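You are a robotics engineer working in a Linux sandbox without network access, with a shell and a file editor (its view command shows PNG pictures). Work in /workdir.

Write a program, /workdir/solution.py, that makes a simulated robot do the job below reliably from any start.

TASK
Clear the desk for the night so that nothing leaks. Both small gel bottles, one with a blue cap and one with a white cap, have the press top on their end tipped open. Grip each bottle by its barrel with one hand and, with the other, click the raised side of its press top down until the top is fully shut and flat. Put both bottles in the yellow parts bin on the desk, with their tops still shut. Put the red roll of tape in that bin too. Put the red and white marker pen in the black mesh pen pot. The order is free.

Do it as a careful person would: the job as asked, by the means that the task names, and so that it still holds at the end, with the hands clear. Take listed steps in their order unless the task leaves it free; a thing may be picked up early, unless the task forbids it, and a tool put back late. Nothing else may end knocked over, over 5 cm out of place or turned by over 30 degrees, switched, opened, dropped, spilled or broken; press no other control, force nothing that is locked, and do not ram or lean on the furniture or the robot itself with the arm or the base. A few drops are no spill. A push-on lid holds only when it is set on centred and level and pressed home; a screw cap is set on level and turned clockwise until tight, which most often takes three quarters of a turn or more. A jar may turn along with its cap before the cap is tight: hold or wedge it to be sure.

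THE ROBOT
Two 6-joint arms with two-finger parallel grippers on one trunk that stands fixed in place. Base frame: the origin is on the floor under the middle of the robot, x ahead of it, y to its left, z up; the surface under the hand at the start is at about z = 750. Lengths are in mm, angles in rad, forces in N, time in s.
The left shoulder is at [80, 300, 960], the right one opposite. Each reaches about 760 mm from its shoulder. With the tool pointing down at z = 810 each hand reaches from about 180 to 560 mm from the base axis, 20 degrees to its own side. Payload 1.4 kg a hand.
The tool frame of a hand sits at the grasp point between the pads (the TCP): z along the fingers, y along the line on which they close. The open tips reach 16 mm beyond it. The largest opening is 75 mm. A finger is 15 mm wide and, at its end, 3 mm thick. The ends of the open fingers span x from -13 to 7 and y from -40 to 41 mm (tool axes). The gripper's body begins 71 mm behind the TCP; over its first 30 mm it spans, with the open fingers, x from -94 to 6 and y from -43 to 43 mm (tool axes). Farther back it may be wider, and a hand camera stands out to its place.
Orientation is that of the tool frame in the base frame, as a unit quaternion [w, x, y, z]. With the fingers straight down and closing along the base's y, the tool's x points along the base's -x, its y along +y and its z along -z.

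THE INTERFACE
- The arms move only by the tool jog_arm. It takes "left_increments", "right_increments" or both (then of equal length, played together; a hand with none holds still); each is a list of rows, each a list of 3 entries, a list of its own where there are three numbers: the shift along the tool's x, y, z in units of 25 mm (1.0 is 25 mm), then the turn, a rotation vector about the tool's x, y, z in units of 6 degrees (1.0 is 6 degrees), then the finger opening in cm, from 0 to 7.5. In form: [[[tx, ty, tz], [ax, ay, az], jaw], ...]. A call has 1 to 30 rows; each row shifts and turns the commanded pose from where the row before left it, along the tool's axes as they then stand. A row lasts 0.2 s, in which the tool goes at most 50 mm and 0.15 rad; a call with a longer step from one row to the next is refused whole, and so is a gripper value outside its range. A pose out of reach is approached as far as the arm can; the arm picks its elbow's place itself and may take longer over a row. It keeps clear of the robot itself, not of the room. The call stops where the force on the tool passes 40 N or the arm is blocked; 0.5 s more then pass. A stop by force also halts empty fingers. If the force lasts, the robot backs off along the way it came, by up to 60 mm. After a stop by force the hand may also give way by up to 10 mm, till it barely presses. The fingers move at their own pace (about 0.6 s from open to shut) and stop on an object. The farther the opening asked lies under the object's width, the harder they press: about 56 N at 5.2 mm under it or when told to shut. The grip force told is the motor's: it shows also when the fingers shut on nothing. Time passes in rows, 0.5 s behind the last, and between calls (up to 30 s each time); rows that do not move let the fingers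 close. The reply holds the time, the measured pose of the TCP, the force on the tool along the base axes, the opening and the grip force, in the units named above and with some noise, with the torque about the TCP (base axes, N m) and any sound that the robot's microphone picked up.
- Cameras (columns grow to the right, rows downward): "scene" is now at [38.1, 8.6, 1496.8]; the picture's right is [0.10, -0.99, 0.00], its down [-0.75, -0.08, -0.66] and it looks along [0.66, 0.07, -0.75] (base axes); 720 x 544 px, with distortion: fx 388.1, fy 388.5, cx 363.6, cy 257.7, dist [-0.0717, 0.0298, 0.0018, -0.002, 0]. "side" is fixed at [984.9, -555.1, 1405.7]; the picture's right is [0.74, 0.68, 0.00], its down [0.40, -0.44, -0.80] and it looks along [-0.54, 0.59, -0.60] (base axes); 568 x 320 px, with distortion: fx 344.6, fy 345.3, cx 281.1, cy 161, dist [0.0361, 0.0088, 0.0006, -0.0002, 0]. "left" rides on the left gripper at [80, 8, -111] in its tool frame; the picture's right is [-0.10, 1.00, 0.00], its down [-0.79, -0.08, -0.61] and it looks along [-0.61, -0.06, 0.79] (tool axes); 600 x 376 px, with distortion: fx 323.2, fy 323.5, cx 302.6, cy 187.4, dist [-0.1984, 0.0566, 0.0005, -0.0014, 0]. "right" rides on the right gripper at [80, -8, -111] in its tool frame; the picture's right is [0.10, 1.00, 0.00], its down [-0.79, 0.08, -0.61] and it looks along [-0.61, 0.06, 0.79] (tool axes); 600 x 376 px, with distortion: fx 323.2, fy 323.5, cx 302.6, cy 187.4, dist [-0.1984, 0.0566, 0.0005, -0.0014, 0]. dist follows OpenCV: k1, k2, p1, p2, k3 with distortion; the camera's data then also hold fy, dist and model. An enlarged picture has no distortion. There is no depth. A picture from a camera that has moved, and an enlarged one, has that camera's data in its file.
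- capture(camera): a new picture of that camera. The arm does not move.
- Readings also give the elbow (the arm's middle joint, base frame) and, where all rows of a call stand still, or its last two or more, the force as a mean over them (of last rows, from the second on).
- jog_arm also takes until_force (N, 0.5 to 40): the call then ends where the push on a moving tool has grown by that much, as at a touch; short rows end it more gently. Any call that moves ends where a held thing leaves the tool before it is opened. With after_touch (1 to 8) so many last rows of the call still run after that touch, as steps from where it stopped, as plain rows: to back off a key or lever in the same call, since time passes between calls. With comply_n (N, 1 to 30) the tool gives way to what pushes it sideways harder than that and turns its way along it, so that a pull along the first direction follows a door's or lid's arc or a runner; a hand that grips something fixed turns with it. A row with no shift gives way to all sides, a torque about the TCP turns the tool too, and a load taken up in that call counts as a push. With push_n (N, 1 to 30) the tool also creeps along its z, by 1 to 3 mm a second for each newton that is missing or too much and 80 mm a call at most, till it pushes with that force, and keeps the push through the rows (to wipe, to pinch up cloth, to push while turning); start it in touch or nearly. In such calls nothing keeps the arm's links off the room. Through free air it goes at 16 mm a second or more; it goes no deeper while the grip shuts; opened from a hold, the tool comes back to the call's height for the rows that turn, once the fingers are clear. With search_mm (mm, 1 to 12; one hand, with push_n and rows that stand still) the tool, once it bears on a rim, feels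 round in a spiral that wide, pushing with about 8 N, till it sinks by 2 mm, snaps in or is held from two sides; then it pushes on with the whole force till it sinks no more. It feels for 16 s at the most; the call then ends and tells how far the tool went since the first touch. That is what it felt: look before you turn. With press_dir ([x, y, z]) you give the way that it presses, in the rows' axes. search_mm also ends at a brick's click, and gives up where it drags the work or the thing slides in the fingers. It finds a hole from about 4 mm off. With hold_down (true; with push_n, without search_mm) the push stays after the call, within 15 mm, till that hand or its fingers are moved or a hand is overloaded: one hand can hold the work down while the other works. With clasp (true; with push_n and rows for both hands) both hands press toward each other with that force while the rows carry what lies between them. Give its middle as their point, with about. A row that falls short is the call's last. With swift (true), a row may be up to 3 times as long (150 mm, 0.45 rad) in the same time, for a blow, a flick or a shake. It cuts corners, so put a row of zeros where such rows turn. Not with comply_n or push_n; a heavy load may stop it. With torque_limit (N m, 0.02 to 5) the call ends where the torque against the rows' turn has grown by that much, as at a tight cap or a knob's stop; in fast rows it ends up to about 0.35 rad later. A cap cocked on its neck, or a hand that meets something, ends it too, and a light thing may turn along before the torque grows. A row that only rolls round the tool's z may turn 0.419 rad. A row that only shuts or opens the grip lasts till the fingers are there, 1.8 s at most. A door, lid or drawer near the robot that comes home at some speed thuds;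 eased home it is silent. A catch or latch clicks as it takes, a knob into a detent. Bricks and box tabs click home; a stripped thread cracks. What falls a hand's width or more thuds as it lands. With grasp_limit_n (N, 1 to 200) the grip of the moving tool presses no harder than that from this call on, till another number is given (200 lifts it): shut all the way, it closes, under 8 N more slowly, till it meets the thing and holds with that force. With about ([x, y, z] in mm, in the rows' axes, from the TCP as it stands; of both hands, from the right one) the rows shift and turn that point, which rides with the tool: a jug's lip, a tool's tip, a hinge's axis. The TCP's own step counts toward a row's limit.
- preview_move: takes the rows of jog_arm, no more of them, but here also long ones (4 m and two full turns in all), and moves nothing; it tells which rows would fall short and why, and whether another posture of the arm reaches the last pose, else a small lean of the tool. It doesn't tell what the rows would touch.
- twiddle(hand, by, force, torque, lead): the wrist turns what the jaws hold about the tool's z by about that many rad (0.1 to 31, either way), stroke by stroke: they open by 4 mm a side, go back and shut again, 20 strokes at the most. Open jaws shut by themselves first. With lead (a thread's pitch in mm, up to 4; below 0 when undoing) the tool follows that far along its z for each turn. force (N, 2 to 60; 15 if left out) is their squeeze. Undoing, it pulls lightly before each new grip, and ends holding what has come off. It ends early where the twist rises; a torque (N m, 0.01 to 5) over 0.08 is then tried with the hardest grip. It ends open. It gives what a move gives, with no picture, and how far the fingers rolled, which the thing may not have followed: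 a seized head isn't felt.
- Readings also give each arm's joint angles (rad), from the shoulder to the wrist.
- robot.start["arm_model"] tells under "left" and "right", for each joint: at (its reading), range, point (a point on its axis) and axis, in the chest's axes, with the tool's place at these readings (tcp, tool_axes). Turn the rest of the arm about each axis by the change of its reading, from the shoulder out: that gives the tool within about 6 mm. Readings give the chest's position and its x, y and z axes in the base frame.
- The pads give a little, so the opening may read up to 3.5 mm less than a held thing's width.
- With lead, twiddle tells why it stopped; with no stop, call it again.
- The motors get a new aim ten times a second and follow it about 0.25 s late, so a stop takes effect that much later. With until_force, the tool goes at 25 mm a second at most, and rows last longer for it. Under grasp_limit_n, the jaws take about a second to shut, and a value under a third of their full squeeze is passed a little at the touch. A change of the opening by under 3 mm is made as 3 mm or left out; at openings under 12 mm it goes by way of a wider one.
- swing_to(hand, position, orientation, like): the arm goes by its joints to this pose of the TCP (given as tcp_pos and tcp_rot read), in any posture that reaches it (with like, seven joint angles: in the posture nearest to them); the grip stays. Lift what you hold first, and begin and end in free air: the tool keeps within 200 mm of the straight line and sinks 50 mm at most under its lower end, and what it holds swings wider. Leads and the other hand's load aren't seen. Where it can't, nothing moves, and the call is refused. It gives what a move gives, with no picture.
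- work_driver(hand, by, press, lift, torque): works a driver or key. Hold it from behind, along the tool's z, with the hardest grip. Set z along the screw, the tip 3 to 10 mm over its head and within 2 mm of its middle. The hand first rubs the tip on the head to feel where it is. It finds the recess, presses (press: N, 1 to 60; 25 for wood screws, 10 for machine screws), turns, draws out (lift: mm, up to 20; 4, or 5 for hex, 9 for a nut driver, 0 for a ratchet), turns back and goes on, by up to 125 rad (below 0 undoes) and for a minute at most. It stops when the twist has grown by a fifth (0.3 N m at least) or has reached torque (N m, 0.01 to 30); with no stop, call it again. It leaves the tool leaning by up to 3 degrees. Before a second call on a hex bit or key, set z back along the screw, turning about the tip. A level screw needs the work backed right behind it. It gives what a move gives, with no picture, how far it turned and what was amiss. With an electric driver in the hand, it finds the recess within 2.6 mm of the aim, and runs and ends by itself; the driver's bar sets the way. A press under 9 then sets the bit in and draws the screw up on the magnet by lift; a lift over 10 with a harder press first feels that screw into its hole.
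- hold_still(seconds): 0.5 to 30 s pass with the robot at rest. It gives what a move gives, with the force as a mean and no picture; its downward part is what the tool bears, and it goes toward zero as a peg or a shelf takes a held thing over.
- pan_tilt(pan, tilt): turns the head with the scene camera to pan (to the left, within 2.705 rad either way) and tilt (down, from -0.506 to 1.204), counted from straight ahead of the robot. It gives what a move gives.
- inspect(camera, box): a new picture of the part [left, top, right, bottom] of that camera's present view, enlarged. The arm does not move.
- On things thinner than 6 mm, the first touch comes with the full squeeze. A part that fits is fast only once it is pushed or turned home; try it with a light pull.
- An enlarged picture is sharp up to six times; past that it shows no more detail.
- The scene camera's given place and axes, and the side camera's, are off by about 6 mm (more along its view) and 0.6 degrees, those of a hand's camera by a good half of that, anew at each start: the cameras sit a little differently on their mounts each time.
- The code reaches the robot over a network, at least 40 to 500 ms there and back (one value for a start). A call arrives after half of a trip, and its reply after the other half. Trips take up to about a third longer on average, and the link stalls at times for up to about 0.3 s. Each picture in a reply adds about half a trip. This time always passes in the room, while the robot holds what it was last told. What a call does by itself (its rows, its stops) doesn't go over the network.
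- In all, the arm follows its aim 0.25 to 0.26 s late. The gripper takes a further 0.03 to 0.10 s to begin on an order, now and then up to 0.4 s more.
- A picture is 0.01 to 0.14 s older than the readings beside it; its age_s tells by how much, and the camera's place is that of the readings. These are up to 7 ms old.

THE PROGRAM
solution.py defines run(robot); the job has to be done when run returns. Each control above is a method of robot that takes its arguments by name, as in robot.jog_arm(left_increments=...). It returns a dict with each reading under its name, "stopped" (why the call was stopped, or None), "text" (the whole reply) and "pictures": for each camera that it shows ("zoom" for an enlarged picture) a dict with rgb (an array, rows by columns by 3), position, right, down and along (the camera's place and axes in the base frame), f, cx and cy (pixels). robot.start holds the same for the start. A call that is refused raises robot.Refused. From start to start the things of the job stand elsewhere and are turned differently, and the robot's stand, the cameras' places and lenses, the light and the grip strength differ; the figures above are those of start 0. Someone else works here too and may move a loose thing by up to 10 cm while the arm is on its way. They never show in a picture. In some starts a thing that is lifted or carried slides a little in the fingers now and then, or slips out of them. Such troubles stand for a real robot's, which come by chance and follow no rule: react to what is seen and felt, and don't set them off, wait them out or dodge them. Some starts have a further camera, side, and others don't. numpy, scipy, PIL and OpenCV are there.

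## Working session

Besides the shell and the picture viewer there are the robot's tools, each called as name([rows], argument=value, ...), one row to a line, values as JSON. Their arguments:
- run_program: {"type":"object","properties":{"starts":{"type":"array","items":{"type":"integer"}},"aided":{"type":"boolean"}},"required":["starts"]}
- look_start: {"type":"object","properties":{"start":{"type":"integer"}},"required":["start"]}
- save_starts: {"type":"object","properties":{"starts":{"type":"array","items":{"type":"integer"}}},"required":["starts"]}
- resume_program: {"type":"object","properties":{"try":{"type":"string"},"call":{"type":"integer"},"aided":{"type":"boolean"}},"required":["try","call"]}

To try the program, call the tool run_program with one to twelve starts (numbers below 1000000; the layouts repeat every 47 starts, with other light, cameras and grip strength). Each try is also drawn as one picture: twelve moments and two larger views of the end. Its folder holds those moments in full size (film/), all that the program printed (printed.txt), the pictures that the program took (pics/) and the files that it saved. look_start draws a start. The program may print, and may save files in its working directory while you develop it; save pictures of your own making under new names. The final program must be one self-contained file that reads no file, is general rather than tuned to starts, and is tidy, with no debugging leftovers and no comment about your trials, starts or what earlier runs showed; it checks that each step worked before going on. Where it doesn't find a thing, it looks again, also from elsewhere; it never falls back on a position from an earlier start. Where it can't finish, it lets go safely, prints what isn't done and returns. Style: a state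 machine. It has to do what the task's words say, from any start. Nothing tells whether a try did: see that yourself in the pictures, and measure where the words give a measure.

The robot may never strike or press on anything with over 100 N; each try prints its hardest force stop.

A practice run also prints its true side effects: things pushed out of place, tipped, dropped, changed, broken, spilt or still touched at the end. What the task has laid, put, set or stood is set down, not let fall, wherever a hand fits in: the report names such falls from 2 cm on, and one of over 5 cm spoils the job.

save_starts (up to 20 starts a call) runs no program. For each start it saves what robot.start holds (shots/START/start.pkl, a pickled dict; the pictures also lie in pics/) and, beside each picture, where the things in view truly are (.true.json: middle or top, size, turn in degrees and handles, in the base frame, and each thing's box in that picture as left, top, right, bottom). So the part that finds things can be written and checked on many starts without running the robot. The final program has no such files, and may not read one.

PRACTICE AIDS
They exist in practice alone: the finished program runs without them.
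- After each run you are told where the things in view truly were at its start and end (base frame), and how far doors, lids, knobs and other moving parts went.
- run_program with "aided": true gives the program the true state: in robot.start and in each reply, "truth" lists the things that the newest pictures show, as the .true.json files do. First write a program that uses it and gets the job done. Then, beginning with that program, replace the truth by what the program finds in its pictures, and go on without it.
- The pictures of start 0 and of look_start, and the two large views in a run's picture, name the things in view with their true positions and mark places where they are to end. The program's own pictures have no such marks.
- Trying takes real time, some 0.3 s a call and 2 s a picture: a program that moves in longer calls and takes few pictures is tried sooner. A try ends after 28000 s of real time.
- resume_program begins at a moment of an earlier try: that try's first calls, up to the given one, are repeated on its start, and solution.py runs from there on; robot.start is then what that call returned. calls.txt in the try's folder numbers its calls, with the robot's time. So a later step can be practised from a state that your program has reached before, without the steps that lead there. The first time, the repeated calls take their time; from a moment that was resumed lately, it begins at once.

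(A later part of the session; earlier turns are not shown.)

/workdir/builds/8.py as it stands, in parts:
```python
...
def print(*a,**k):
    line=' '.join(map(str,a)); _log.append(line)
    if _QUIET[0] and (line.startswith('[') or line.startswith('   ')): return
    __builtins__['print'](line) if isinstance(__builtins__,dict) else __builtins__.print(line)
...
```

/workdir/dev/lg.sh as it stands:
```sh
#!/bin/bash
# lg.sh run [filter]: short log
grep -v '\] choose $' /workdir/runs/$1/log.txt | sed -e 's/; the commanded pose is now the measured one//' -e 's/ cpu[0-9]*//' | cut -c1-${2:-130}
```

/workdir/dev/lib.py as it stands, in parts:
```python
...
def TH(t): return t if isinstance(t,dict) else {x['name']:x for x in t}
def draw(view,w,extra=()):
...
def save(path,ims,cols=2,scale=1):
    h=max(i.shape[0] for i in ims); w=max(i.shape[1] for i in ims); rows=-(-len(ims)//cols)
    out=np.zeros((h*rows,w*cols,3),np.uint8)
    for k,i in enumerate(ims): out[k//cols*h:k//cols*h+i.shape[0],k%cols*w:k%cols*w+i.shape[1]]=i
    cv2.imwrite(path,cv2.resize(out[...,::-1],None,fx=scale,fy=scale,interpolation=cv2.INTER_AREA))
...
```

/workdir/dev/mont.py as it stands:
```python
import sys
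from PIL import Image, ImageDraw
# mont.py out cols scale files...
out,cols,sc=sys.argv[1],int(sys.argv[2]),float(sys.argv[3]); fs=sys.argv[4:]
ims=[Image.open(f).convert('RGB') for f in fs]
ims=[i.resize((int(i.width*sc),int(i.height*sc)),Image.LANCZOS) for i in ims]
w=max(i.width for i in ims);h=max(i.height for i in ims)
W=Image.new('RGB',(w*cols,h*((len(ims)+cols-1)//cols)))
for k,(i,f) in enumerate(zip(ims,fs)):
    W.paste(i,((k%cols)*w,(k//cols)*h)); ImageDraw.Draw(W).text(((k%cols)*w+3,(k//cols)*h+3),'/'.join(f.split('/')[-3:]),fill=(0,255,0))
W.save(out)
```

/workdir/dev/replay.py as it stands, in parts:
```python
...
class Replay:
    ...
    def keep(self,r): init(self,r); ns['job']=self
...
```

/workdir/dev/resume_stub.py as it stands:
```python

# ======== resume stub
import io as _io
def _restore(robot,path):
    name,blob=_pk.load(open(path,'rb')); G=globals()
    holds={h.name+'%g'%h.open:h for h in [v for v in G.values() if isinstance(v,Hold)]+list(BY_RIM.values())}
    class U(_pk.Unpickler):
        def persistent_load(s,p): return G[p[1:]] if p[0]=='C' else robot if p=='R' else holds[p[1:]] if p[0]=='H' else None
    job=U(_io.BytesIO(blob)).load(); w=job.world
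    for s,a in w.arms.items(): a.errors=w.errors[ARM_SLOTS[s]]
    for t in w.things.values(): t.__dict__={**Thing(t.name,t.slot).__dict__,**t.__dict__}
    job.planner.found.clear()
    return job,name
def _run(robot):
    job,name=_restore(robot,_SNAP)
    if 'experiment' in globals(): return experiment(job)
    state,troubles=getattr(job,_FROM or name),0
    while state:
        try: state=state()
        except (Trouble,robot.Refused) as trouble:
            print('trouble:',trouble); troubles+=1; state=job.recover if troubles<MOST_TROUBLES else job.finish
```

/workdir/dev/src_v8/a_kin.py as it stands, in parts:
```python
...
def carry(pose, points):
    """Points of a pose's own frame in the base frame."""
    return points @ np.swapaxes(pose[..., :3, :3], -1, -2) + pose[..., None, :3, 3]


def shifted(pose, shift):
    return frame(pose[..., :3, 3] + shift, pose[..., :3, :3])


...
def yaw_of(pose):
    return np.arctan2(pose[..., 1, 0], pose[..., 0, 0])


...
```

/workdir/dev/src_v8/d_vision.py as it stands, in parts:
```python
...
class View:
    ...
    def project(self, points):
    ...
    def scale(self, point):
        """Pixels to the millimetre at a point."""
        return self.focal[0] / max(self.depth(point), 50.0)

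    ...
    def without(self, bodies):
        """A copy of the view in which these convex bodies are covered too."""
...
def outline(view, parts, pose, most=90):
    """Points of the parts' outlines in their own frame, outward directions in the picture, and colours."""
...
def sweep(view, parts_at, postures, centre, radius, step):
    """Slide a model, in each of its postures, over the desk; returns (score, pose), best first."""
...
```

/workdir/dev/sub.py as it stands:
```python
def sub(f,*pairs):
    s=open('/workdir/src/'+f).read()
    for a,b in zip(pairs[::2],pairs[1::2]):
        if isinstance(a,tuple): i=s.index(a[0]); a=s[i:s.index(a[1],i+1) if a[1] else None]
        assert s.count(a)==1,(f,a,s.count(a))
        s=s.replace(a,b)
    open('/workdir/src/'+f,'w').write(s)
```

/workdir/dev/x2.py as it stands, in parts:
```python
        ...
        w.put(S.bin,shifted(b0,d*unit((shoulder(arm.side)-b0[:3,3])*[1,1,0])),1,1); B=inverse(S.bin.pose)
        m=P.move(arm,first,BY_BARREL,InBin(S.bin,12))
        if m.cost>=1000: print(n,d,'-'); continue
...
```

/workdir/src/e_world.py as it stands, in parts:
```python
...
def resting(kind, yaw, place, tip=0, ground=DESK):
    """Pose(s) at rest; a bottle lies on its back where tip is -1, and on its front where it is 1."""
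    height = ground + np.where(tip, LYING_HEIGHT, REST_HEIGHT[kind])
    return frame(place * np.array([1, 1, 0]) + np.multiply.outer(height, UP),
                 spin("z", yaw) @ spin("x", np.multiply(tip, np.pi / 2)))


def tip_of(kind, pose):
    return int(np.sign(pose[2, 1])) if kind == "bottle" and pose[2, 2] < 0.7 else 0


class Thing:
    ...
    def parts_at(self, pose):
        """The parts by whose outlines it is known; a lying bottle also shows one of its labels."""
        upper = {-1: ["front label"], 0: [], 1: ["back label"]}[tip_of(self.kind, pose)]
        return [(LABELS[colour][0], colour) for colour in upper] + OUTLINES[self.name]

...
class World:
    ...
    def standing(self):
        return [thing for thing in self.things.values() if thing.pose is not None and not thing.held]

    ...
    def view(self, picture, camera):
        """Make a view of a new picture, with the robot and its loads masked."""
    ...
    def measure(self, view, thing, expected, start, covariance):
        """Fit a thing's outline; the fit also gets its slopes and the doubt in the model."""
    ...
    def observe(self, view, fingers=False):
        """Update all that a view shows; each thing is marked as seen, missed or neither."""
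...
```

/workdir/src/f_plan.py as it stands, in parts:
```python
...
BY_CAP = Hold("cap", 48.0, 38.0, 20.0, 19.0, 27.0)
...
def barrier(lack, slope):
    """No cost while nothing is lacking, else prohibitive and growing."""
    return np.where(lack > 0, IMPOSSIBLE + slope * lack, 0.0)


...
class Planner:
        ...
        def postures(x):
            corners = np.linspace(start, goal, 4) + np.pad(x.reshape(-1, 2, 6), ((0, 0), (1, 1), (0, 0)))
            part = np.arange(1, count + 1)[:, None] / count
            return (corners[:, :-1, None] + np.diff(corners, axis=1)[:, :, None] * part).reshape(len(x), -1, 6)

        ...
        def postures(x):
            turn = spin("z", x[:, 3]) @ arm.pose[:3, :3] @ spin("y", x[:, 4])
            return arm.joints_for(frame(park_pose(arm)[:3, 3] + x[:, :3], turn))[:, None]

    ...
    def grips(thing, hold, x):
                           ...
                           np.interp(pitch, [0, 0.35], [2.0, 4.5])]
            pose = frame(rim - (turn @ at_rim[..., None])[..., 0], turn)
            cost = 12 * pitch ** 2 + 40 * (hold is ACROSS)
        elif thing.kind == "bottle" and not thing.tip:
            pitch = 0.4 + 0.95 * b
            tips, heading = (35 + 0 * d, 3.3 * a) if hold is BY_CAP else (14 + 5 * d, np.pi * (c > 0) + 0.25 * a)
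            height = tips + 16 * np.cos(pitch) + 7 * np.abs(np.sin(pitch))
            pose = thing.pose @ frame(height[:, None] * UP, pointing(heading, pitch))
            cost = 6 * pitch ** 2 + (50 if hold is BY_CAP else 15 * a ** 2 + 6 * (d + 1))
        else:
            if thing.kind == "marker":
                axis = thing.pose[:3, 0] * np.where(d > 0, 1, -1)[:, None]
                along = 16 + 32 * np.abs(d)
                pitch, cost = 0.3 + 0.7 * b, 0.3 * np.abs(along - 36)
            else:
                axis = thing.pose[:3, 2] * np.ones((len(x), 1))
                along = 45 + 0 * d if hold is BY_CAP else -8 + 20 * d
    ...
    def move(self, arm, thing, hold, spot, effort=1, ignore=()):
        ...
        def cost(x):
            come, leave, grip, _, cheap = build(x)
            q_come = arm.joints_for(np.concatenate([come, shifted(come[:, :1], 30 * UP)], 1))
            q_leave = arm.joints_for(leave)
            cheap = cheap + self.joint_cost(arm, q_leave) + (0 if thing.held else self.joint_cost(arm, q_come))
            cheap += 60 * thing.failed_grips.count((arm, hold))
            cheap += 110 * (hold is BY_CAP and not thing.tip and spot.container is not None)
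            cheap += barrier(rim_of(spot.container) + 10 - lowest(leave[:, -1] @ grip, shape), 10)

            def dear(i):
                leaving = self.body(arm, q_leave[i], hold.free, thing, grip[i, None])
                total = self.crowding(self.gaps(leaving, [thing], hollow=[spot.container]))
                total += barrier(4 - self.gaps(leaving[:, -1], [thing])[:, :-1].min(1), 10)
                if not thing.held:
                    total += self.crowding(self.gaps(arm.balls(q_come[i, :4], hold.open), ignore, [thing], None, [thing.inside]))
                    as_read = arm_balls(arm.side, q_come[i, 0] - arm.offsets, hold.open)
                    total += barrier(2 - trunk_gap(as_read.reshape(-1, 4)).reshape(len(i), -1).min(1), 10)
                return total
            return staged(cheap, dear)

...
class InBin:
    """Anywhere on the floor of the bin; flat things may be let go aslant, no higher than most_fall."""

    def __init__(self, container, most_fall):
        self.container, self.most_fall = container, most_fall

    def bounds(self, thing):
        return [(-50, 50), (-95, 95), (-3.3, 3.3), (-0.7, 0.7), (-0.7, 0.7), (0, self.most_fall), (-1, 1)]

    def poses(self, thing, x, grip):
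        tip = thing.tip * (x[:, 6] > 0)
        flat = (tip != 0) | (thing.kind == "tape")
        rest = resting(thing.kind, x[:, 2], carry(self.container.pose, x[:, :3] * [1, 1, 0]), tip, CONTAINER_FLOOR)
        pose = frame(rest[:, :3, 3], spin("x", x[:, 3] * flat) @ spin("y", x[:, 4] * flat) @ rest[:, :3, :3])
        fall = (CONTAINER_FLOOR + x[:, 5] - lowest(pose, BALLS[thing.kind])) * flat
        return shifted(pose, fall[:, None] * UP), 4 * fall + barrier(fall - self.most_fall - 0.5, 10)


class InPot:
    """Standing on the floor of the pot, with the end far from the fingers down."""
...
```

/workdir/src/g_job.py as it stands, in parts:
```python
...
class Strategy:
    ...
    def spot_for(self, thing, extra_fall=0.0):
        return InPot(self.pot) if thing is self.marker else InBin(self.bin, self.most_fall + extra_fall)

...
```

```bash
cd /workdir; export OMP_NUM_THREADS=1; python3 - <<'E'
exec(open('/workdir/dev/sub.py').read())
sub('f_plan.py','''    """Anywhere on the floor of the bin; flat things may be let go aslant, no higher than most_fall."""

    def __init__(self, container, most_fall):
        self.container, self.most_fall = container, most_fall
''','''    """On the floor of the bin, best at one end if more is to come; flat things may be let go a little aslant."""

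    def __init__(self, container, most_fall, more_to_come):
        self.container, self.most_fall, self.more_to_come = container, most_fall, more_to_come
''',
'''        return shifted(pose, fall[:, None] * UP), 4 * fall + barrier(fall - self.most_fall - 0.5, 10)''',
'''        cost = 4 * fall + barrier(fall - self.most_fall - 0.5, 10) + self.more_to_come * (75 - np.abs(x[:, 1]))
        return shifted(pose, fall[:, None] * UP), cost''',
'cheap += 110 * (hold is BY_CAP','cheap += 170 * (hold is BY_CAP')
sub('g_job.py','''        return InPot(self.pot) if thing is self.marker else InBin(self.bin, self.most_fall + extra_fall)''',
'''        if thing is self.marker:
            return InPot(self.pot)
        more_to_come = any(bottle is not thing and not bottle.inside for bottle in self.bottles)
        return InBin(self.bin, self.most_fall + extra_fall, more_to_come)''')
E
sed -i 's/InBin(S.bin,12)/InBin(S.bin,12,0)/g' dev/x1.py dev/x2.py
(python3 dev/dry.py 0 3 4 1 > /tmp/d0.txt &  python3 dev/dry.py 2 5 6 7 > /tmp/d2.txt; wait); cat /tmp/d0.txt /tmp/d2.txt
```

```text
0 biR~41(75) taL.121 taR>69 whL.64 whL!41 whR>47 blL.72 blL!36 blR>49 biR~18(1) maL>45  69s
3 biL~12(56) taL>87 blL.85 whL.84 whL!53 whL>60 blL!36 blL>47 biL~13(0) maR>36  72s
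4 biL~34(106) biL~39(152) taL>80 whL.66 whR!36 whL>21 blL.144 blL!65 blL>32 biL~55(2) maL>33  72s
1 biL~20(144) taL>97 whL.109 biL~43(0) blL.123 blL!63 biL~9(57) biL~9(112) blR.84 blL>33 whL!67 whL>53 biL~20(0) maL>28  109s
2 biL~44(180) taL>102 whR.53 whR!26 whL>29 blR.82 blL!40 blL>26 biL~53(0) maL>33  60s
5 taL>69 whL.75 whR!40 whL>122 blR.c151 blL!47 blL>47 maR>41  36s
6 biL~181(144) taL>123 whL.86 whR!45 whL>47 blR.c164 blL!68 blL.95 blL>43 maL>53 biL~245(26)  65s
7 taL>96 whL.52 whR!26 whL.162 whL>111 blR!82 biL~21(140) blR>54 biL~24(0) maR>24  63s
```

```bash
cd /workdir; export OMP_NUM_THREADS=1; python3 - <<'E'
exec(open('/workdir/dev/sub.py').read())
sub('f_plan.py','''            cheap += 170 * (hold is BY_CAP and not thing.tip and spot.container is not None)
''','','(50 if hold is BY_CAP else','(220 if hold is BY_CAP else')
E
nohup python3 dev/dry.py 5 6 $(seq 8 46) > /tmp/dall.txt 2>&1 &
cat dev/replay.py; cat dev/lib.py; ls runs/029_start17/pics | sed -n '20,75p' | tr '\n' ' '; dev/lg.sh 029_start17 150 | sed -n '1,200p' | grep -n -i -E "search|trouble" | head
```

```text
# replay a recorded try offline: python3 dev/replay.py runs/NNN_startS [own]  (own: use the try's own source)
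import sys,pickle,glob,os,numpy as np,cv2
def load(d):
    f=open(glob.glob(d+'/**/rec.pkl',recursive=True)[0],'rb'); out=[]; pics=sorted(glob.glob(d+'/pics/*.png'),key=lambda p:int(os.path.basename(p).split('_')[0])); pics=[p for p in pics if '/000_' not in p]
    while 1:
        try: name,kw,rep=pickle.load(f)
        except EOFError: return out
        if isinstance(rep,dict) and rep.get('pictures'):
            for k,p in rep['pictures'].items(): p['file']=d+'/pics/000_%s.png'%k if name=='start' else pics.pop(0); p['rgb']=cv2.imread(p['file'])[...,::-1].copy()
        out.append((name,kw,rep))
class End(BaseException): pass
class Replay:
    replay=1
    class Refused(Exception): pass
    def __init__(s,d,upto=10**9): s.log=load(d); s.start=s.log[0][2]; s.i=0; s.upto=upto
    def __getattr__(s,name):
        def call(**kw):
            s.i+=1
            if s.i>=len(s.log) or s.i>s.upto: raise End('end at %d'%s.i)
            n,k,rep=s.log[s.i]
            if n!=name: raise End('diverged at %d: %s, was %s'%(s.i,name,n))
            if isinstance(rep,str): raise s.Refused(rep)
            return rep
        return call
def replay(d,upto=10**9,src=None,pre=None):
    """returns (namespace, job)"""
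    ns={}
    if src: exec(compile(open(src).read(),src,'exec'),ns)
    else:
        for f in sorted(glob.glob('/workdir/src/*.py'))+['/workdir/dev/hook.py']: exec(compile(open(f).read(),f,'exec'),ns)
    init=ns['Job'].__init__
    def keep(self,r): init(self,r); ns['job']=self
    ns['Job'].__init__=keep
    if pre: pre(ns)
    try: ns['run'](Replay(d,upto))
    except End as e: print(e)
    return ns,ns['job']
if __name__=='__main__': replay(sys.argv[1],src=sys.argv[2] if len(sys.argv)>2 else None)
import sys,time,pickle,glob,os; sys.path.insert(0,'/workdir/dev')
for f in sorted(glob.glob('/workdir/src/*.py')): exec(compile(open(f).read(),f,'exec'))
np.set_printoptions(precision=1,suppress=True,linewidth=220); rad=np.radians
TRUE={'blue bottle':'hand gel bottle','white bottle':'nearly empty gel bottle','tape':'insulating tape','marker':'marker pen','pot':'pen pot','bin':'parts bin'}
def TH(t): return t if isinstance(t,dict) else {x['name']:x for x in t}
def draw(view,w,extra=()):
    im=(view.rgb.clip(0,1)*255).astype(np.uint8); im[view.open<.5]=im[view.open<.5]//2+np.array([0,0,60],np.uint8)
    for t in w.standing():
        if view.depth(t.pose[:3,3])<40: continue
        sp,n,c=outline(view,t.parts_at(t.pose),t.pose)
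        for u,v in view.project(carry(t.pose,sp)):
            if abs(u)<3000 and abs(v)<3000: cv2.circle(im,(int(u+.5),int(v+.5)),1,(0,255,0) if t.seen else (255,0,255),-1)
    for parts,pose in extra:
        sp,n,c=outline(view,parts,pose)
        for u,v in view.project(carry(pose,sp)): cv2.circle(im,(int(u+.5),int(v+.5)),1,(0,255,255),-1)
    return im
def save(path,ims,cols=2,scale=1):
    h=max(i.shape[0] for i in ims); w=max(i.shape[1] for i in ims); rows=-(-len(ims)//cols)
    out=np.zeros((h*rows,w*cols,3),np.uint8)
    for k,i in enumerate(ims): out[k//cols*h:k//cols*h+i.shape[0],k%cols*w:k%cols*w+i.shape[1]]=i
    cv2.imwrite(path,cv2.resize(out[...,::-1],None,fx=scale,fy=scale,interpolation=cv2.INTER_AREA))
def scatter(sets,xr,yr,title='',size=(400,300)):
    im=np.full((size[1],size[0],3),255,np.uint8); P=lambda x,y:(int((x-xr[0])/(xr[1]-xr[0])*size[0]),int((yr[1]-y)/(yr[1]-yr[0])*size[1]))
    for x in np.linspace(*xr,9): cv2.line(im,P(x,yr[0]),P(x,yr[1]),(120,120,120) if x==0 else (225,225,225)); cv2.putText(im,'%g'%x,P(x,yr[0]+.01*(yr[1]-yr[0])),0,.33,(0,0,0))
    for y in np.linspace(*yr,9): cv2.line(im,P(xr[0],y),P(xr[1],y),(120,120,120) if y==0 else (225,225,225)); cv2.putText(im,'%g'%y,P(xr[0],y),0,.33,(0,0,0))
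    for k,(xs,ys) in enumerate(sets):
        for x,y in zip(xs,ys): cv2.circle(im,P(np.clip(x,*xr),np.clip(y,*yr)),2,[(220,0,0),(0,0,220),(0,150,0),(200,120,0),(150,0,150),(0,0,0)][k%6],-1)
    cv2.putText(im,title,(60,14),0,.45,(0,0,0)); return im
030_right.png 034_zoom.json 034_zoom.png 038_left.json 038_left.png 039_zoom.json 039_zoom.png 064_zoom.json 064_zoom.png 068_left.json 068_left.png 083_left.json 083_left.png 084_zoom.json 084_zoom.png 104_left.json 104_left.png 107_zoom.json 107_zoom.png 109_zoom.json 109_zoom.png 113_right.json 113_right.png 126_right.json 126_right.png 137_right.json 137_right.png 141_zoom.json 141_zoom.png 145_right.json 145_right.png 146_zoom.json 146_zoom.png 159_zoom.json 159_zoom.png 189_zoom.json 189_zoom.png 193_left.json 193_left.png 209_zoom.json 209_zoom.png 210_zoom.json 210_zoom.png 211_zoom.json 211_zoom.png 212_zoom.json 212_zoom.png 213_zoom.json 213_zoom.png 214_zoom.json 214_zoom.png 216_zoom.json 216_zoom.png 220_left.json 220_left.png 226_left.json 37:trouble: the left arm was stopped: stopped in row 7 (left hand): the held thing left the tool
40:[182-216 t426] search bl:? wh:-1,-0/-9(1.87) ta:2,-3 ma:-0,1/-1 po:-0,-0 bi:3,-1/-180
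42:[217-251 t572] search bl:? wh:-1,0/-9(2.26) ta:2,-2 ma:-1,1/-1 po:-0,-0 bi:3,-1/-180
44:[252-286 t712] search bl:? wh:-1,0/-9(2.64) ta:2,-2 ma:-1,1/-1 po:-0,-0 bi:3,-1/-180
60:trouble: the top of the white bottle did not click
88:trouble: the right arm was stopped: something is in its way
94:trouble: the right arm was stopped: something is in its way
100:trouble: the right arm was stopped: something is in its way
```

```bash
cd /workdir; export OMP_NUM_THREADS=1; cat dev/hook.py | head -90; cat mkr.sh; ls dev/*resume* 2>/dev/null; ls runs/029_start17/pics | grep png | sed -n '25,45p' | tr '\n' ' '
```

```text
# ======== dev hook (never part of the final program)
import pickle as _pk, time as _tm, traceback as _tb
_TRUE={'blue bottle':'hand gel bottle','white bottle':'nearly empty gel bottle','tape':'insulating tape','marker':'marker pen','pot':'pen pot','bin':'parts bin'}
np.set_printoptions(precision=1,suppress=True,linewidth=220)
def _pack(rep):
    rep=dict(rep)
    if rep.get('pictures'): rep['pictures']={k:{**p,'rgb':None} for k,p in rep['pictures'].items()}
    return rep
class _Rec:
    def __init__(s,robot):
        s._r=robot; s.start=robot.start; s.Refused=robot.Refused; s.truth={}; s.clock=0; s.n=0; s.pics=0
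        s.f=None if type(robot).__name__=='Replay' else open('rec.pkl','wb'); s.note('start',{},robot.start)
    def note(s,name,kw,rep):
        if isinstance(rep,dict):
            t=rep.get('truth') or {}
            s.truth.update(t if isinstance(t,dict) else {x['name']:x for x in t}); s.clock=rep.get('clock',s.clock); s.pics+=bool(rep.get('pictures'))
            if 'heard' in rep.get('text',''): print('      [%d] %s'%(s.n,rep['text'][rep['text'].index('heard'):][:40].split('\n')[0]))
            if rep.get('stopped'): print('      [%d] stopped: %s'%(s.n,rep['stopped']))
            rep=_pack(rep) if s.f else rep
        if s.f: _pk.dump((name,kw,rep),s.f); s.f.flush()
    def __getattr__(s,name):
        f=getattr(s._r,name)
        def call(**kw):
            s.n+=1
            try: rep=f(**kw)
            except s.Refused as e: print('      [%d] refused %s: %s'%(s.n,name,str(e)[:100])); s.note(name,kw,str(e)); raise
            s.note(name,kw,rep); return rep
        return call
def _errs(job):
    out=[]; tr=job.robot.truth
    for k,t in job.world.things.items():
        x=tr.get(_TRUE[k])
        if t.pose is None: out.append(k[:2]+':?')
        elif x and not t.held:
            d=t.pose[:3,3]-x['centre']; e='%s:%.0f,%.0f'%(k[:2],d[0],d[1])
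            if t.tip: e+=',lying'
            if abs(d[2])>3: e+=',z%.0f'%d[2]
            if t.kind in('bottle','marker','bin') and not t.inside: e+='/%.0f'%np.degrees(wrap(yaw_of(t.pose)-np.radians(x['yaw'])))
            if t.kind=='bottle' and not t.shut: e+='(%.2f)'%t.certainty()
            out.append(e)
    return ' '.join(out)
def _wrap(name):
    f=getattr(Job,name)
    def g(self):
        n0,t0=self.robot.n,_tm.process_time()
        try: return f(self)
        finally:
            p=self.plan; s=''
            if name=='choose':
                if p: s='%s %s %s cost %.0f at %s'%(type(p).__name__,p.arm.side+' '+p.hold.name,p.thing.name,p.cost,p.thing.pose[:2,3])+(' -> %s %s'%(type(p.spot).__name__,p.rest[:3,3]) if isinstance(p,Move) else ' -> %s'%p.track[-1][:2,3] if isinstance(p,Slide) else '')
            else: s=_errs(self)+(' w%.1f'%p.arm.width if p else '')
            print('[%d-%d t%.0f cpu%.0f] %s %s'%(n0,self.robot.n,self.robot.clock,_tm.process_time()-t0,name,s),flush=True)
    g.__name__=name; setattr(Job,name,g)
for _n in 'survey calibrate settle search read_labels choose review approach grip transport set_down slide press let_go recover finish confirm'.split():
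    if hasattr(Job,_n): _wrap(_n)
_run=run
_log=[]
def print(*a,**k):
    line=' '.join(map(str,a)); _log.append(line)
    if _QUIET[0] and (line.startswith('[') or line.startswith('   ')): return
    __builtins__['print'](line) if isinstance(__builtins__,dict) else __builtins__.print(line)
_QUIET=[False]
def run(robot):
    rec=_Rec(robot); _QUIET[0]=bool(rec.f)
    try: _run(rec)
    except Exception: print(_tb.format_exc()); raise
    finally:
        print('calls',rec.n,'pictures',rec.pics,'clock',rec.clock)
        if rec.f: open('log.txt','w').write('\n'.join(_log)+'\n')
#!/bin/bash
# mkr.sh snap [experiment.py|-] [state]: build a solution.py that goes on from a snapshot
cd /workdir; cat src/*.py dev/hook.py dev/resume_stub.py > solution.py
echo "_SNAP='/workdir/dev/snaps/$1.pkl'; _FROM='$3'" >> solution.py
[ -n "$2" ] && [ "$2" != - ] && cat $2 >> solution.py
python3 -m py_compile solution.py && echo ok
dev/resume_stub.py
145_right.png 146_zoom.png 159_zoom.png 189_zoom.png 193_left.png 209_zoom.png 210_zoom.png 211_zoom.png 212_zoom.png 213_zoom.png 214_zoom.png 216_zoom.png 220_left.png 226_left.png 232_right.png 237_left.png 243_right.png 249_left.png 252_zoom.png 253_zoom.png 254_zoom.png 
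```

```bash
cd /workdir; export OMP_NUM_THREADS=1; cd runs/029_start17/pics; python3 ../../../dev/mont.py /workdir/view/m.png 3 0.7 210_zoom.png 211_zoom.png 212_zoom.png 213_zoom.png 214_zoom.png 216_zoom.png 220_left.png 226_left.png 232_right.png 237_left.png 243_right.png 249_left.png; cd /workdir; cat dev/resume_stub.py;  dev/lg.sh 029_start17 170 | sed -n '28,42p'
```

```text
# ======== resume stub
import io as _io
def _restore(robot,path):
    name,blob=_pk.load(open(path,'rb')); G=globals()
    holds={h.name+'%g'%h.open:h for h in [v for v in G.values() if isinstance(v,Hold)]+list(BY_RIM.values())}
    class U(_pk.Unpickler):
        def persistent_load(s,p): return G[p[1:]] if p[0]=='C' else robot if p=='R' else holds[p[1:]] if p[0]=='H' else None
    job=U(_io.BytesIO(blob)).load(); w=job.world
    for s,a in w.arms.items(): a.errors=w.errors[ARM_SLOTS[s]]
    for t in w.things.values(): t.__dict__={**Thing(t.name,t.slot).__dict__,**t.__dict__}
    job.planner.found.clear()
    return job,name
def _run(robot):
    job,name=_restore(robot,_SNAP)
    if 'experiment' in globals(): return experiment(job)
    state,troubles=getattr(job,_FROM or name),0
    while state:
        try: state=state()
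        except (Trouble,robot.Refused) as trouble:
            print('trouble:',trouble); troubles+=1; state=job.recover if troubles<MOST_TROUBLES else job.finish
[130-150 t246] press bl:0,-1/-10 wh:-1,0/-9(0.89) ta:2,3 ma:1,1/-1 po:-0,0 bi:4,-0/-180 w25.4
[150-159 t258] let_go bl:0,-1/-10 wh:-1,0/-9(0.89) ta:2,3 ma:1,1/-1 po:-0,0 bi:4,-0/-180 w50.3
[159-162 t264] review bl:1,0/-10 wh:-1,0/-9(0.94) ta:2,3 ma:1,1/-1 po:-0,0 bi:4,-0/-180 w50.3
[162-162 t264] choose Move left cap blue bottle cost 37 at [523.9  33.4] -> InBin [625.3 123.3 798.5]
[162-165 t272] approach bl:1,0/-10 wh:-1,0/-9(0.94) ta:2,3 ma:0,1/-1 po:-0,0 bi:3,-0/-180 w47.7
[165-175 t283] grip wh:-1,0/-9(0.94) ta:2,3 ma:0,1/-1 po:-0,0 bi:3,-0/-180 w22.8
      [176] heard: thud
      [176] stopped: stopped in row 7 (left hand): the held thing left the tool
[175-177 t287] transport wh:-1,0/-9(0.94) ta:2,3 ma:0,5/-10 po:-0,0 bi:3,-0/-180 w0.0
trouble: the left arm was stopped: stopped in row 7 (left hand): the held thing left the tool
[177-179 t292] recover bl:? wh:-1,0/-9(0.94) ta:2,3 ma:0,5/-10 po:-0,0 bi:3,-0/-180
[179-182 t292] review bl:? wh:-1,0/-9(1.28) ta:2,3 ma:-0,1/-1 po:-0,0 bi:3,-0/-180
[182-216 t426] search bl:? wh:-1,-0/-9(1.87) ta:2,-3 ma:-0,1/-1 po:-0,-0 bi:3,-1/-180
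[216-217 t426] review bl:? wh:-1,-0/-9(1.92) ta:2,-3 ma:-0,1/-1 po:-0,-0 bi:3,-1/-180
[217-251 t572] search bl:? wh:-1,0/-9(2.26) ta:2,-2 ma:-1,1/-1 po:-0,-0 bi:3,-1/-180
```

View /workdir/view/m.png

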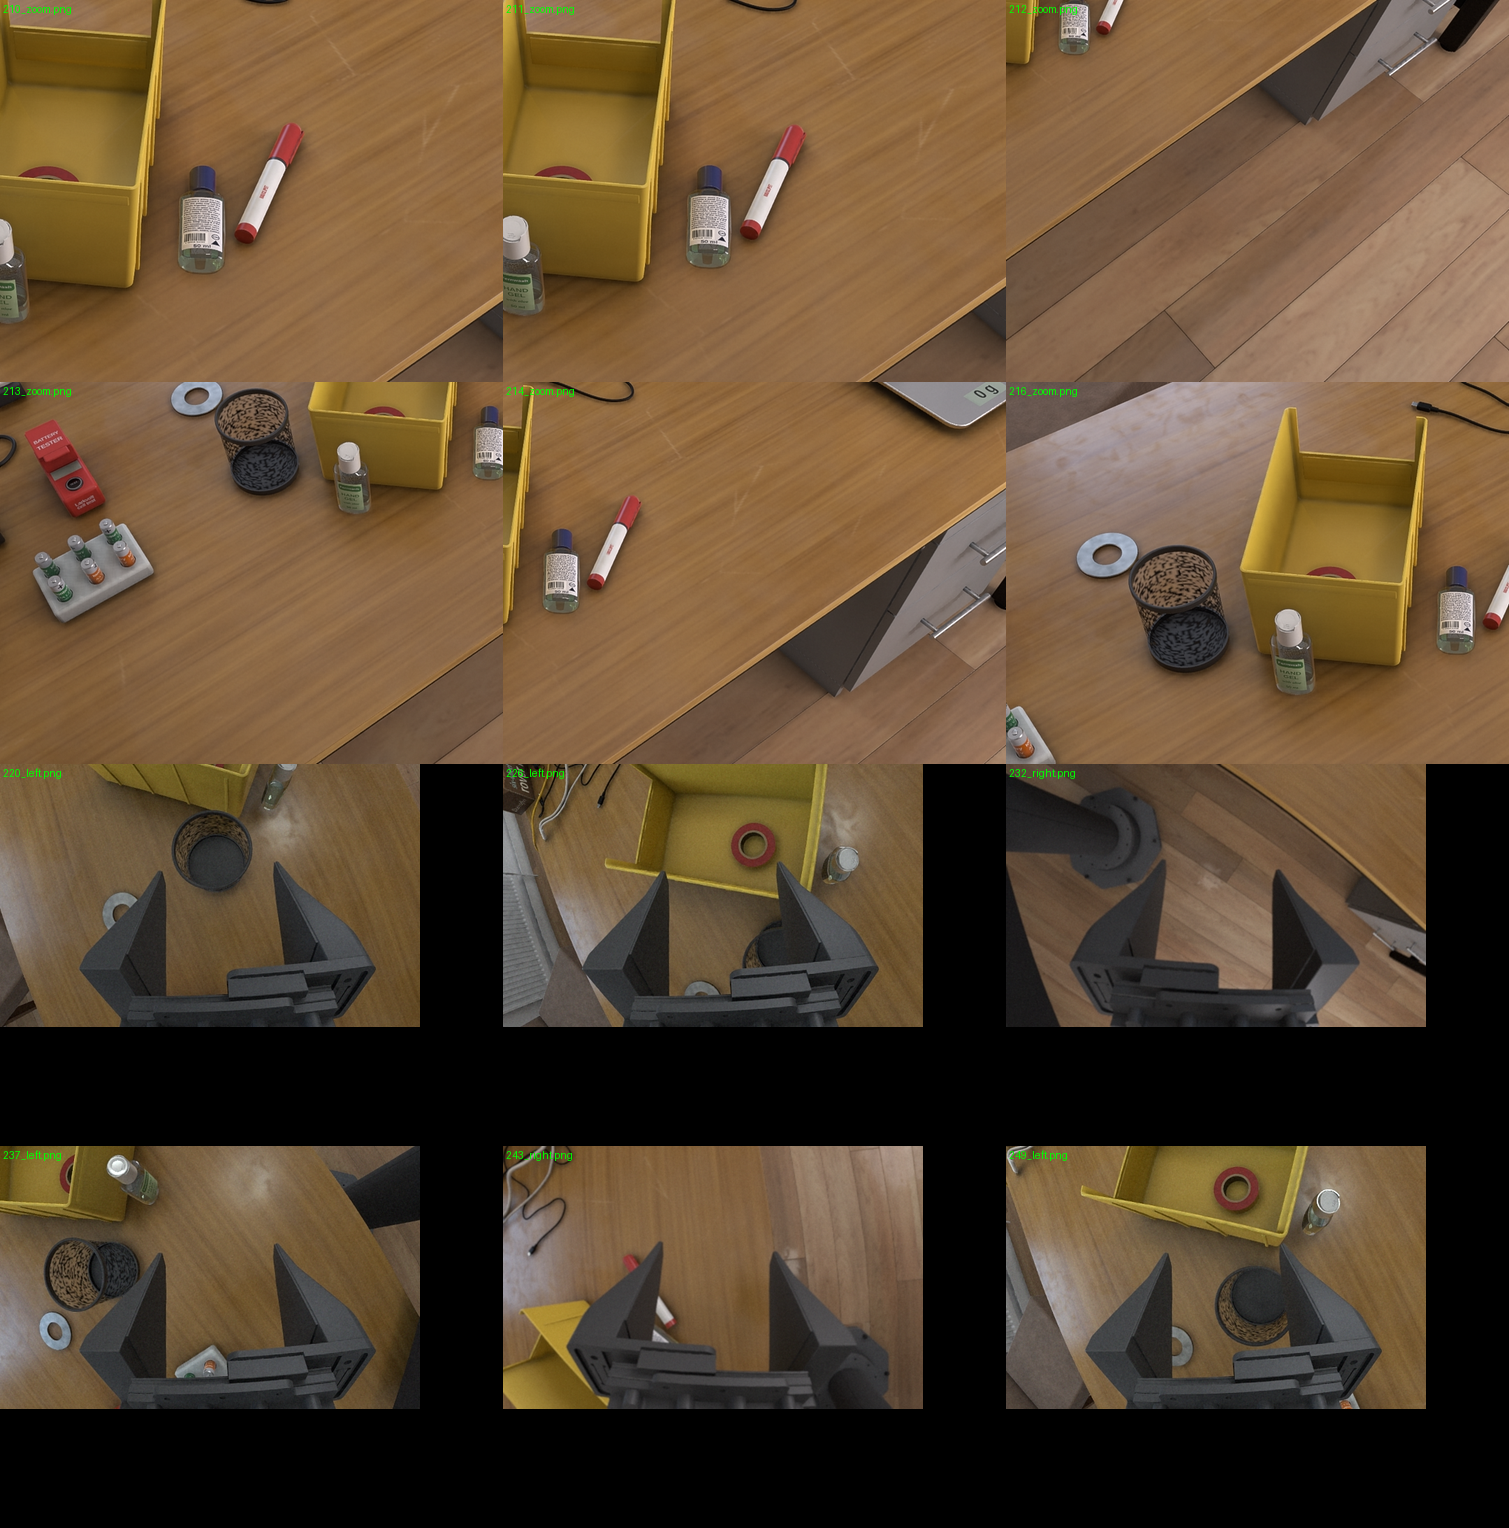

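```bash
cd /workdir; export OMP_NUM_THREADS=1; cat > dev/snaplib.py <<'E'
exec(open('/workdir/dev/lib.py').read())
import io as _io, pickle as _pk
from replay import Replay,End,load
exec(open('/workdir/dev/resume_stub.py').read().split('def _run')[0])
def from_snap(run,call):
    r=Replay('runs/'+run); r.i=call
    job,name=_restore(r,'dev/snaps/%s_%d.pkl'%(run,call)); job.planner.brush=0.
    return job,r
E
cat > dev/x3.py <<'E'
exec(open('/workdir/dev/snaplib.py').read())
job,r=from_snap('029_start17',182); w=job.world; b=w.things['blue bottle']
tr=None
for n,k,rep in r.log[:200]:
    if isinstance(rep,dict) and rep.get('truth'): tr=TH(rep['truth']).get('hand gel bottle',tr)
print(tr)
pics=[rep['pictures']['zoom'] for n,k,rep in r.log[180:190] if n=='inspect']; print([p['file'][-12:] for p in pics])
ims=[]
for p in pics[1:]:
    v=w.view(p,'scene'); w.observe(v)
    cov=w.covariance.copy(); cov[b.slot,b.slot]+=np.diag([8.,8,.2])**2
    v2=v.without([carry(o.pose,pts) for o in w.standing() for pts,_ in o.parts_at(o.pose) if not o.is_container])
    ex=[]
    for score,pose in sweep(v2,b.parts_at,b.postures(),np.array([680,-160 if len(ims)<3 else 200,750.]),240,3.)[:6]:
        f=w.measure(v2,b,pose,pose,cov); print(p['file'][-12:],round(score,2),pose[:3,3],tip_of('bottle',pose),round(np.degrees(yaw_of(pose))),round(f.quality,2),round(f.share,2)); ex.append((b.parts_at(pose),f.pose))
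    ims.append(draw(v2,w,ex[:1])); last=v2
    if len(ims)==3: keep=v2
ims=ims[2:4]+[np.dstack([keep.colours[c] for c in('back label','white','blue')]).clip(0,1).__mul__(255).astype(np.uint8)]
save('view/m.png',ims,3,.75)
E
python3 dev/x3.py
```

```text
{'name': 'hand gel bottle', 'centre': [657.0, 27.0, 762.0], 'size': [38.0, 25.0, 89.0], 'yaw': 95.0, 'tilt': 90, 'foot_top_z': [749.0, 775.0]}
['209_zoom.png', '210_zoom.png', '211_zoom.png', '212_zoom.png', '213_zoom.png', '214_zoom.png', '216_zoom.png']
210_zoom.png 0.39 [ 577.6 -206.8  762.5] 1 50 0.48 0.39
210_zoom.png 0.35 [630.2  30.2 794.5] 0 0 0.37 1.0
210_zoom.png 0.31 [ 519.  -148.3  762.5] 1 -140 0.52 0.36
210_zoom.png 0.3 [ 530.7 -162.9  762.5] 1 -130 0.42 0.45
210_zoom.png 0.23 [682.9  74.1 762.5] -1 -150 0.24 0.8
210_zoom.png 0.1 [917.1  68.3 762.5] -1 -170 0.0 0.64
211_zoom.png 0.38 [ 586.3 -215.6  762.5] 1 50 0.48 0.39
211_zoom.png 0.36 [656.6  30.2 762.5] 1 90 0.4 1.0
211_zoom.png 0.32 [ 507.3 -136.6  762.5] 1 -140 0.53 0.35
211_zoom.png 0.27 [ 527.8 -160.   762.5] 1 -130 0.32 0.57
211_zoom.png 0.22 [682.9  74.1 762.5] -1 -150 0.25 0.8
211_zoom.png 0.09 [ 568.8 -148.3  762.5] 1 40 0.19 1.0
212_zoom.png 0.16 [680.   80.  762.5] -1 -110 0.0 0.2
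212_zoom.png 0.15 [612.7  27.3 762.5] -1 -150 0.12 0.95
212_zoom.png 0.1 [ 571.7 -233.2  762.5] 1 -40 0.24 1.0
212_zoom.png 0.09 [ 738.5 -397.1  762.5] 1 150 0.17 0.5
212_zoom.png 0.08 [ 554.1 -247.8  762.5] 1 -40 0.2 1.0
212_zoom.png 0.08 [ 589.3 -285.9  762.5] 1 50 0.2 1.0
213_zoom.png 0.44 [726.8 -19.5 762.5] 1 -160 0.79 0.26
213_zoom.png 0.41 [565.9 179.5 762.5] -1 -80 0.64 0.3
213_zoom.png 0.39 [647.8  24.4 794.5] 0 0 0.48 0.73
213_zoom.png 0.34 [551.2 176.6 762.5] -1 -80 0.0 0.28
213_zoom.png 0.28 [709.3 243.9 762.5] -1 -90 0.0 0.0
213_zoom.png 0.28 [539.5 241.  794.5] 0 0 0.43 1.0
214_zoom.png 0.44 [592.2  88.8 762.5] -1 90 0.0 0.05
214_zoom.png 0.43 [659.5  24.4 762.5] 1 100 0.58 1.0
214_zoom.png 0.37 [858.5 118.  762.5] -1 10 0.0 0.0
214_zoom.png 0.29 [691.7 109.3 762.5] -1 0 0.0 0.01
214_zoom.png 0.26 [680.   24.4 762.5] 1 90 0.38 1.0
214_zoom.png 0.08 [873.2  77.1 762.5] -1 -150 0.0 0.68
216_zoom.png 0.42 [659.5  24.4 762.5] 1 100 0.46 1.0
216_zoom.png 0.38 [565.9 179.5 762.5] -1 -80 0.8 0.23
216_zoom.png 0.34 [463.4 431.2 762.5] 1 140 0.49 0.37
216_zoom.png 0.31 [551.2 176.6 762.5] -1 -80 0.0 0.28
216_zoom.png 0.28 [680.   24.4 762.5] 1 90 0.32 1.0
216_zoom.png 0.26 [870.2 246.8 762.5] -1 100 0.0 0.02
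```

View /workdir/view/m.png

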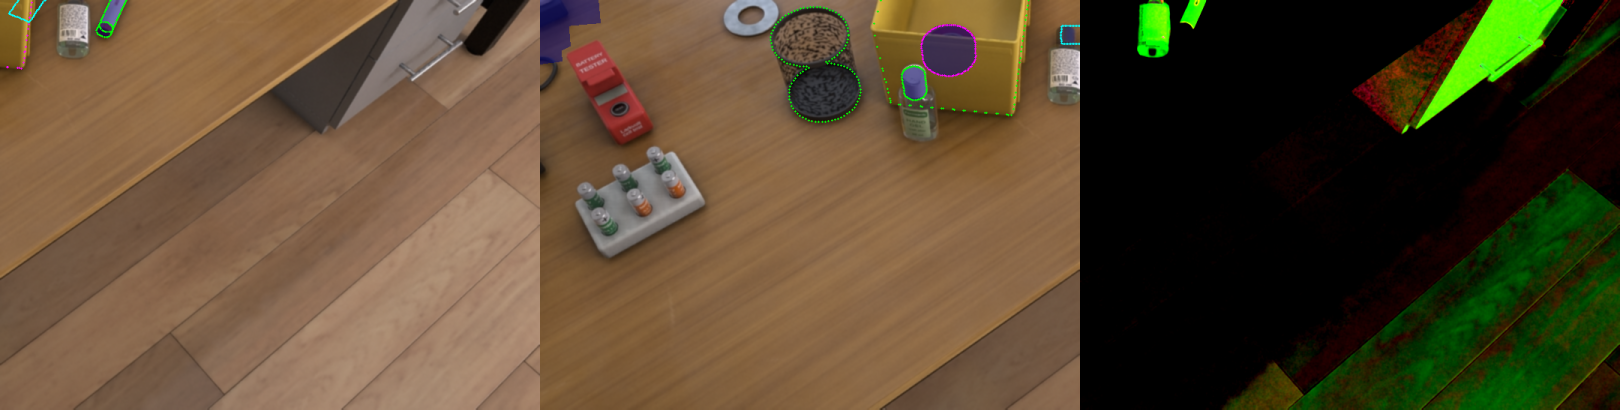

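```bash
cd /workdir; export OMP_NUM_THREADS=1; cat > dev/x4.py <<'E'
exec(open('/workdir/dev/snaplib.py').read())
job,r=from_snap('029_start17',182); w=job.world; b=w.things['blue bottle']
pics=[rep['pictures']['zoom'] for n,k,rep in r.log[180:190] if n=='inspect']
ims=[]
pose=resting('bottle',rad(95),np.array([657.,27,0]),1)
for p in (pics[2],pics[5],pics[6]):
    v=w.view(p,'scene'); w.observe(v)
    cov=w.covariance.copy(); cov[b.slot,b.slot]+=np.diag([8.,8,.2])**2
    f=w.measure(v,b,pose,pose,cov); print(f.quality,f.blended,f.pose[:3,3],v.scale(pose[:3,3]))
    u,y=v.project(pose[:3,3]).astype(int); u=max(u,70); c=lambda im: cv2.resize(im[y-110:y+80,u-60:u+60],None,fx=2.2,fy=2.2)
    sp,n,cc=outline(v,b.parts_at(pose),f.pose); px=v.project(carry(f.pose,sp))
    for im in [v.rgb]+[np.dstack([v.colours[k]]*3) for k in('back label','white','blue','dark')]:
        im=c((im.clip(0,1)*255).astype(np.uint8))
        for a,bb in (px-[u-60,y-110])*2.2: cv2.circle(im,(int(a),int(bb)),1,(255,0,0),-1)
        ims.append(im)
save('view/m.png',ims,5,.9)
E
python3 dev/x4.py; cat /tmp/dall.txt
```

```text
0.390625 0.3203125 [659.2  28.5 761.7] 1.629127626973778
0.5625 0.078125 [657.3  25.4 764.5] 1.3408693365630442
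0.40625 0.1015625 [606.4  25.3 822.5] 1.398037488368912
5 taL>69 whL.75 whR!40 whL>122 blR.c321 blL!47 blL>47 maR>41  41s
```

View /workdir/view/m.png

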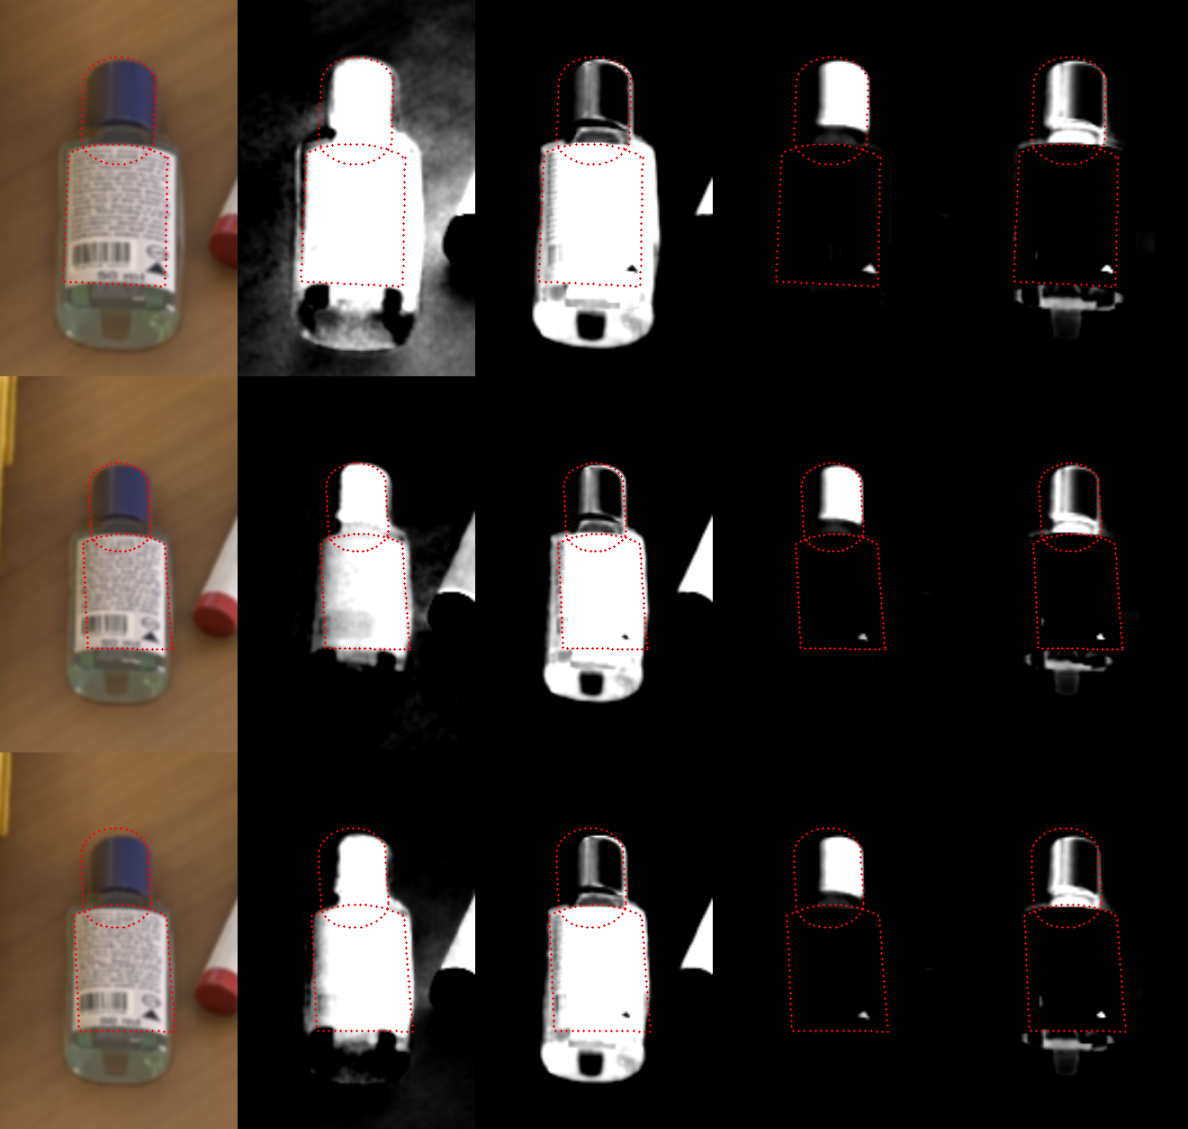

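```bash
cd /workdir; cat dev/pz.py; ls dev/posed | tr '\n' ' '; cat dev/posed2.py | head -40; grep -l lying runs/*/log.txt runs/*/*/log.txt 2>/dev/null
```

```text
exec(open('/workdir/dev/lib.py').read())
def posed(pat='*'):
    for f in sorted(glob.glob('/workdir/dev/posed/%s.pkl'%pat)):
        for e in pickle.load(open(f,'rb')): yield e
def mkview(e):
    p=dict(e['pic']); p['rgb']=cv2.imread('/workdir/'+p['file'])[...,::-1].copy()
    v=View(p,e['cam'],e['joints'][e['cam']][0] if e['cam']!='scene' else None); v.pose=e['pose']; v.sort_colours(e.get("tint",WOOD_TINT)); v.open=np.unpackbits(e['open'])[:v.open.size].reshape(v.open.shape).astype(np.float32); return v
def mask(v,pts,shrink=0):
    m=1-v.without([pts]).open/np.maximum(v.open,1e-6); m=((m>.5)&(v.open>.5)).astype(np.uint8)
    return (cv2.erode(m,np.ones((2*shrink+1,)*2)) if shrink>0 else cv2.dilate(m,np.ones((1-2*shrink,)*2)) if shrink else m)>0
018_start1.pkl 018_start12.pkl 021_start4.pkl 022_start6.pkl 022_start7.pkl 022_start8.pkl 028_start10.pkl 028_start11.pkl 028_start13.pkl 028_start33.pkl 028_start41.pkl 028_start9.pkl # posed pictures from recorded aided runs: things at their true poses, arm errors fitted. -> dev/posed/RUN.pkl
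exec(open('/workdir/dev/lib.py').read())
from replay import load
class R: pass
def tpose(x,kind):
    if x.get('tilt',0)>3: return None
    if abs(x['centre'][2]-DESK-REST_HEIGHT[kind])>1.5: return None
    return frame(x['centre'][:2]+[DESK+REST_HEIGHT[kind]],spin('z',rad(x['yaw'])))
def run(d):
    L=load(d); r=R(); r.start=L[0][2]; w=World(r); out=[]
    for rnd in (0,1):
        tr={}; out=[]
        for a in w.arms.values(): a.note(r.start)
        for i,(name,kw,rep) in enumerate(L):
            if not isinstance(rep,dict): continue
            if 'left_tcp_pos' in rep:
                for a in w.arms.values(): a.note(rep)
            now=TH(rep.get('truth') or {}); tr.update(now)
            for k,p in (rep.get('pictures') or {}).items():
                cam=kw.get('camera',k)
                if cam=='side' or (i==0 and cam=='scene'): continue
                if rnd==0 and i>130: continue
                for n,t in w.things.items():
                    t.pose=tpose(now[TRUE[n]],t.kind) if TRUE[n] in now and not (rnd==0 and n=='blue bottle') else None
                w.covariance[ERRORS:]=0; w.covariance[:,ERRORS:]=0; w.covariance[ERRORS:,ERRORS:]=np.diag([.2,.2,1e-4]*6)
                poses={n:t.pose for n,t in w.things.items()}
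                v=w.view(p,cam); fits,used=w.observe(v,fingers=cam!='scene' and w.arms[cam].width>70 and name!='inspect')
                if rnd: out.append(dict(tint=np.median(w.wood_tints[cam],0),run=d,call=i,cam=cam,pic={**p,'rgb':None},pose=v.pose,open=np.packbits(v.open>.5),poses=poses,truth=now,
                    q={t.name:(f.quality,f.share,f.blended,t in used) for t,f in fits.items()},errors=w.errors.copy(),
                    joints={s:(a.read,a.width) for s,a in w.arms.items()}))
    print(d,len(out),*[np.degrees(a.offsets) for a in w.arms.values()],flush=True)
    pickle.dump(out,open('/workdir/dev/posed/%s.pkl'%os.path.basename(d),'wb'))
os.makedirs('/workdir/dev/posed',exist_ok=True)
for d in sys.argv[1:]: run(d)
runs/021_start7/log.txt
runs/028_start13/log.txt
runs/029_start17/log.txt
```

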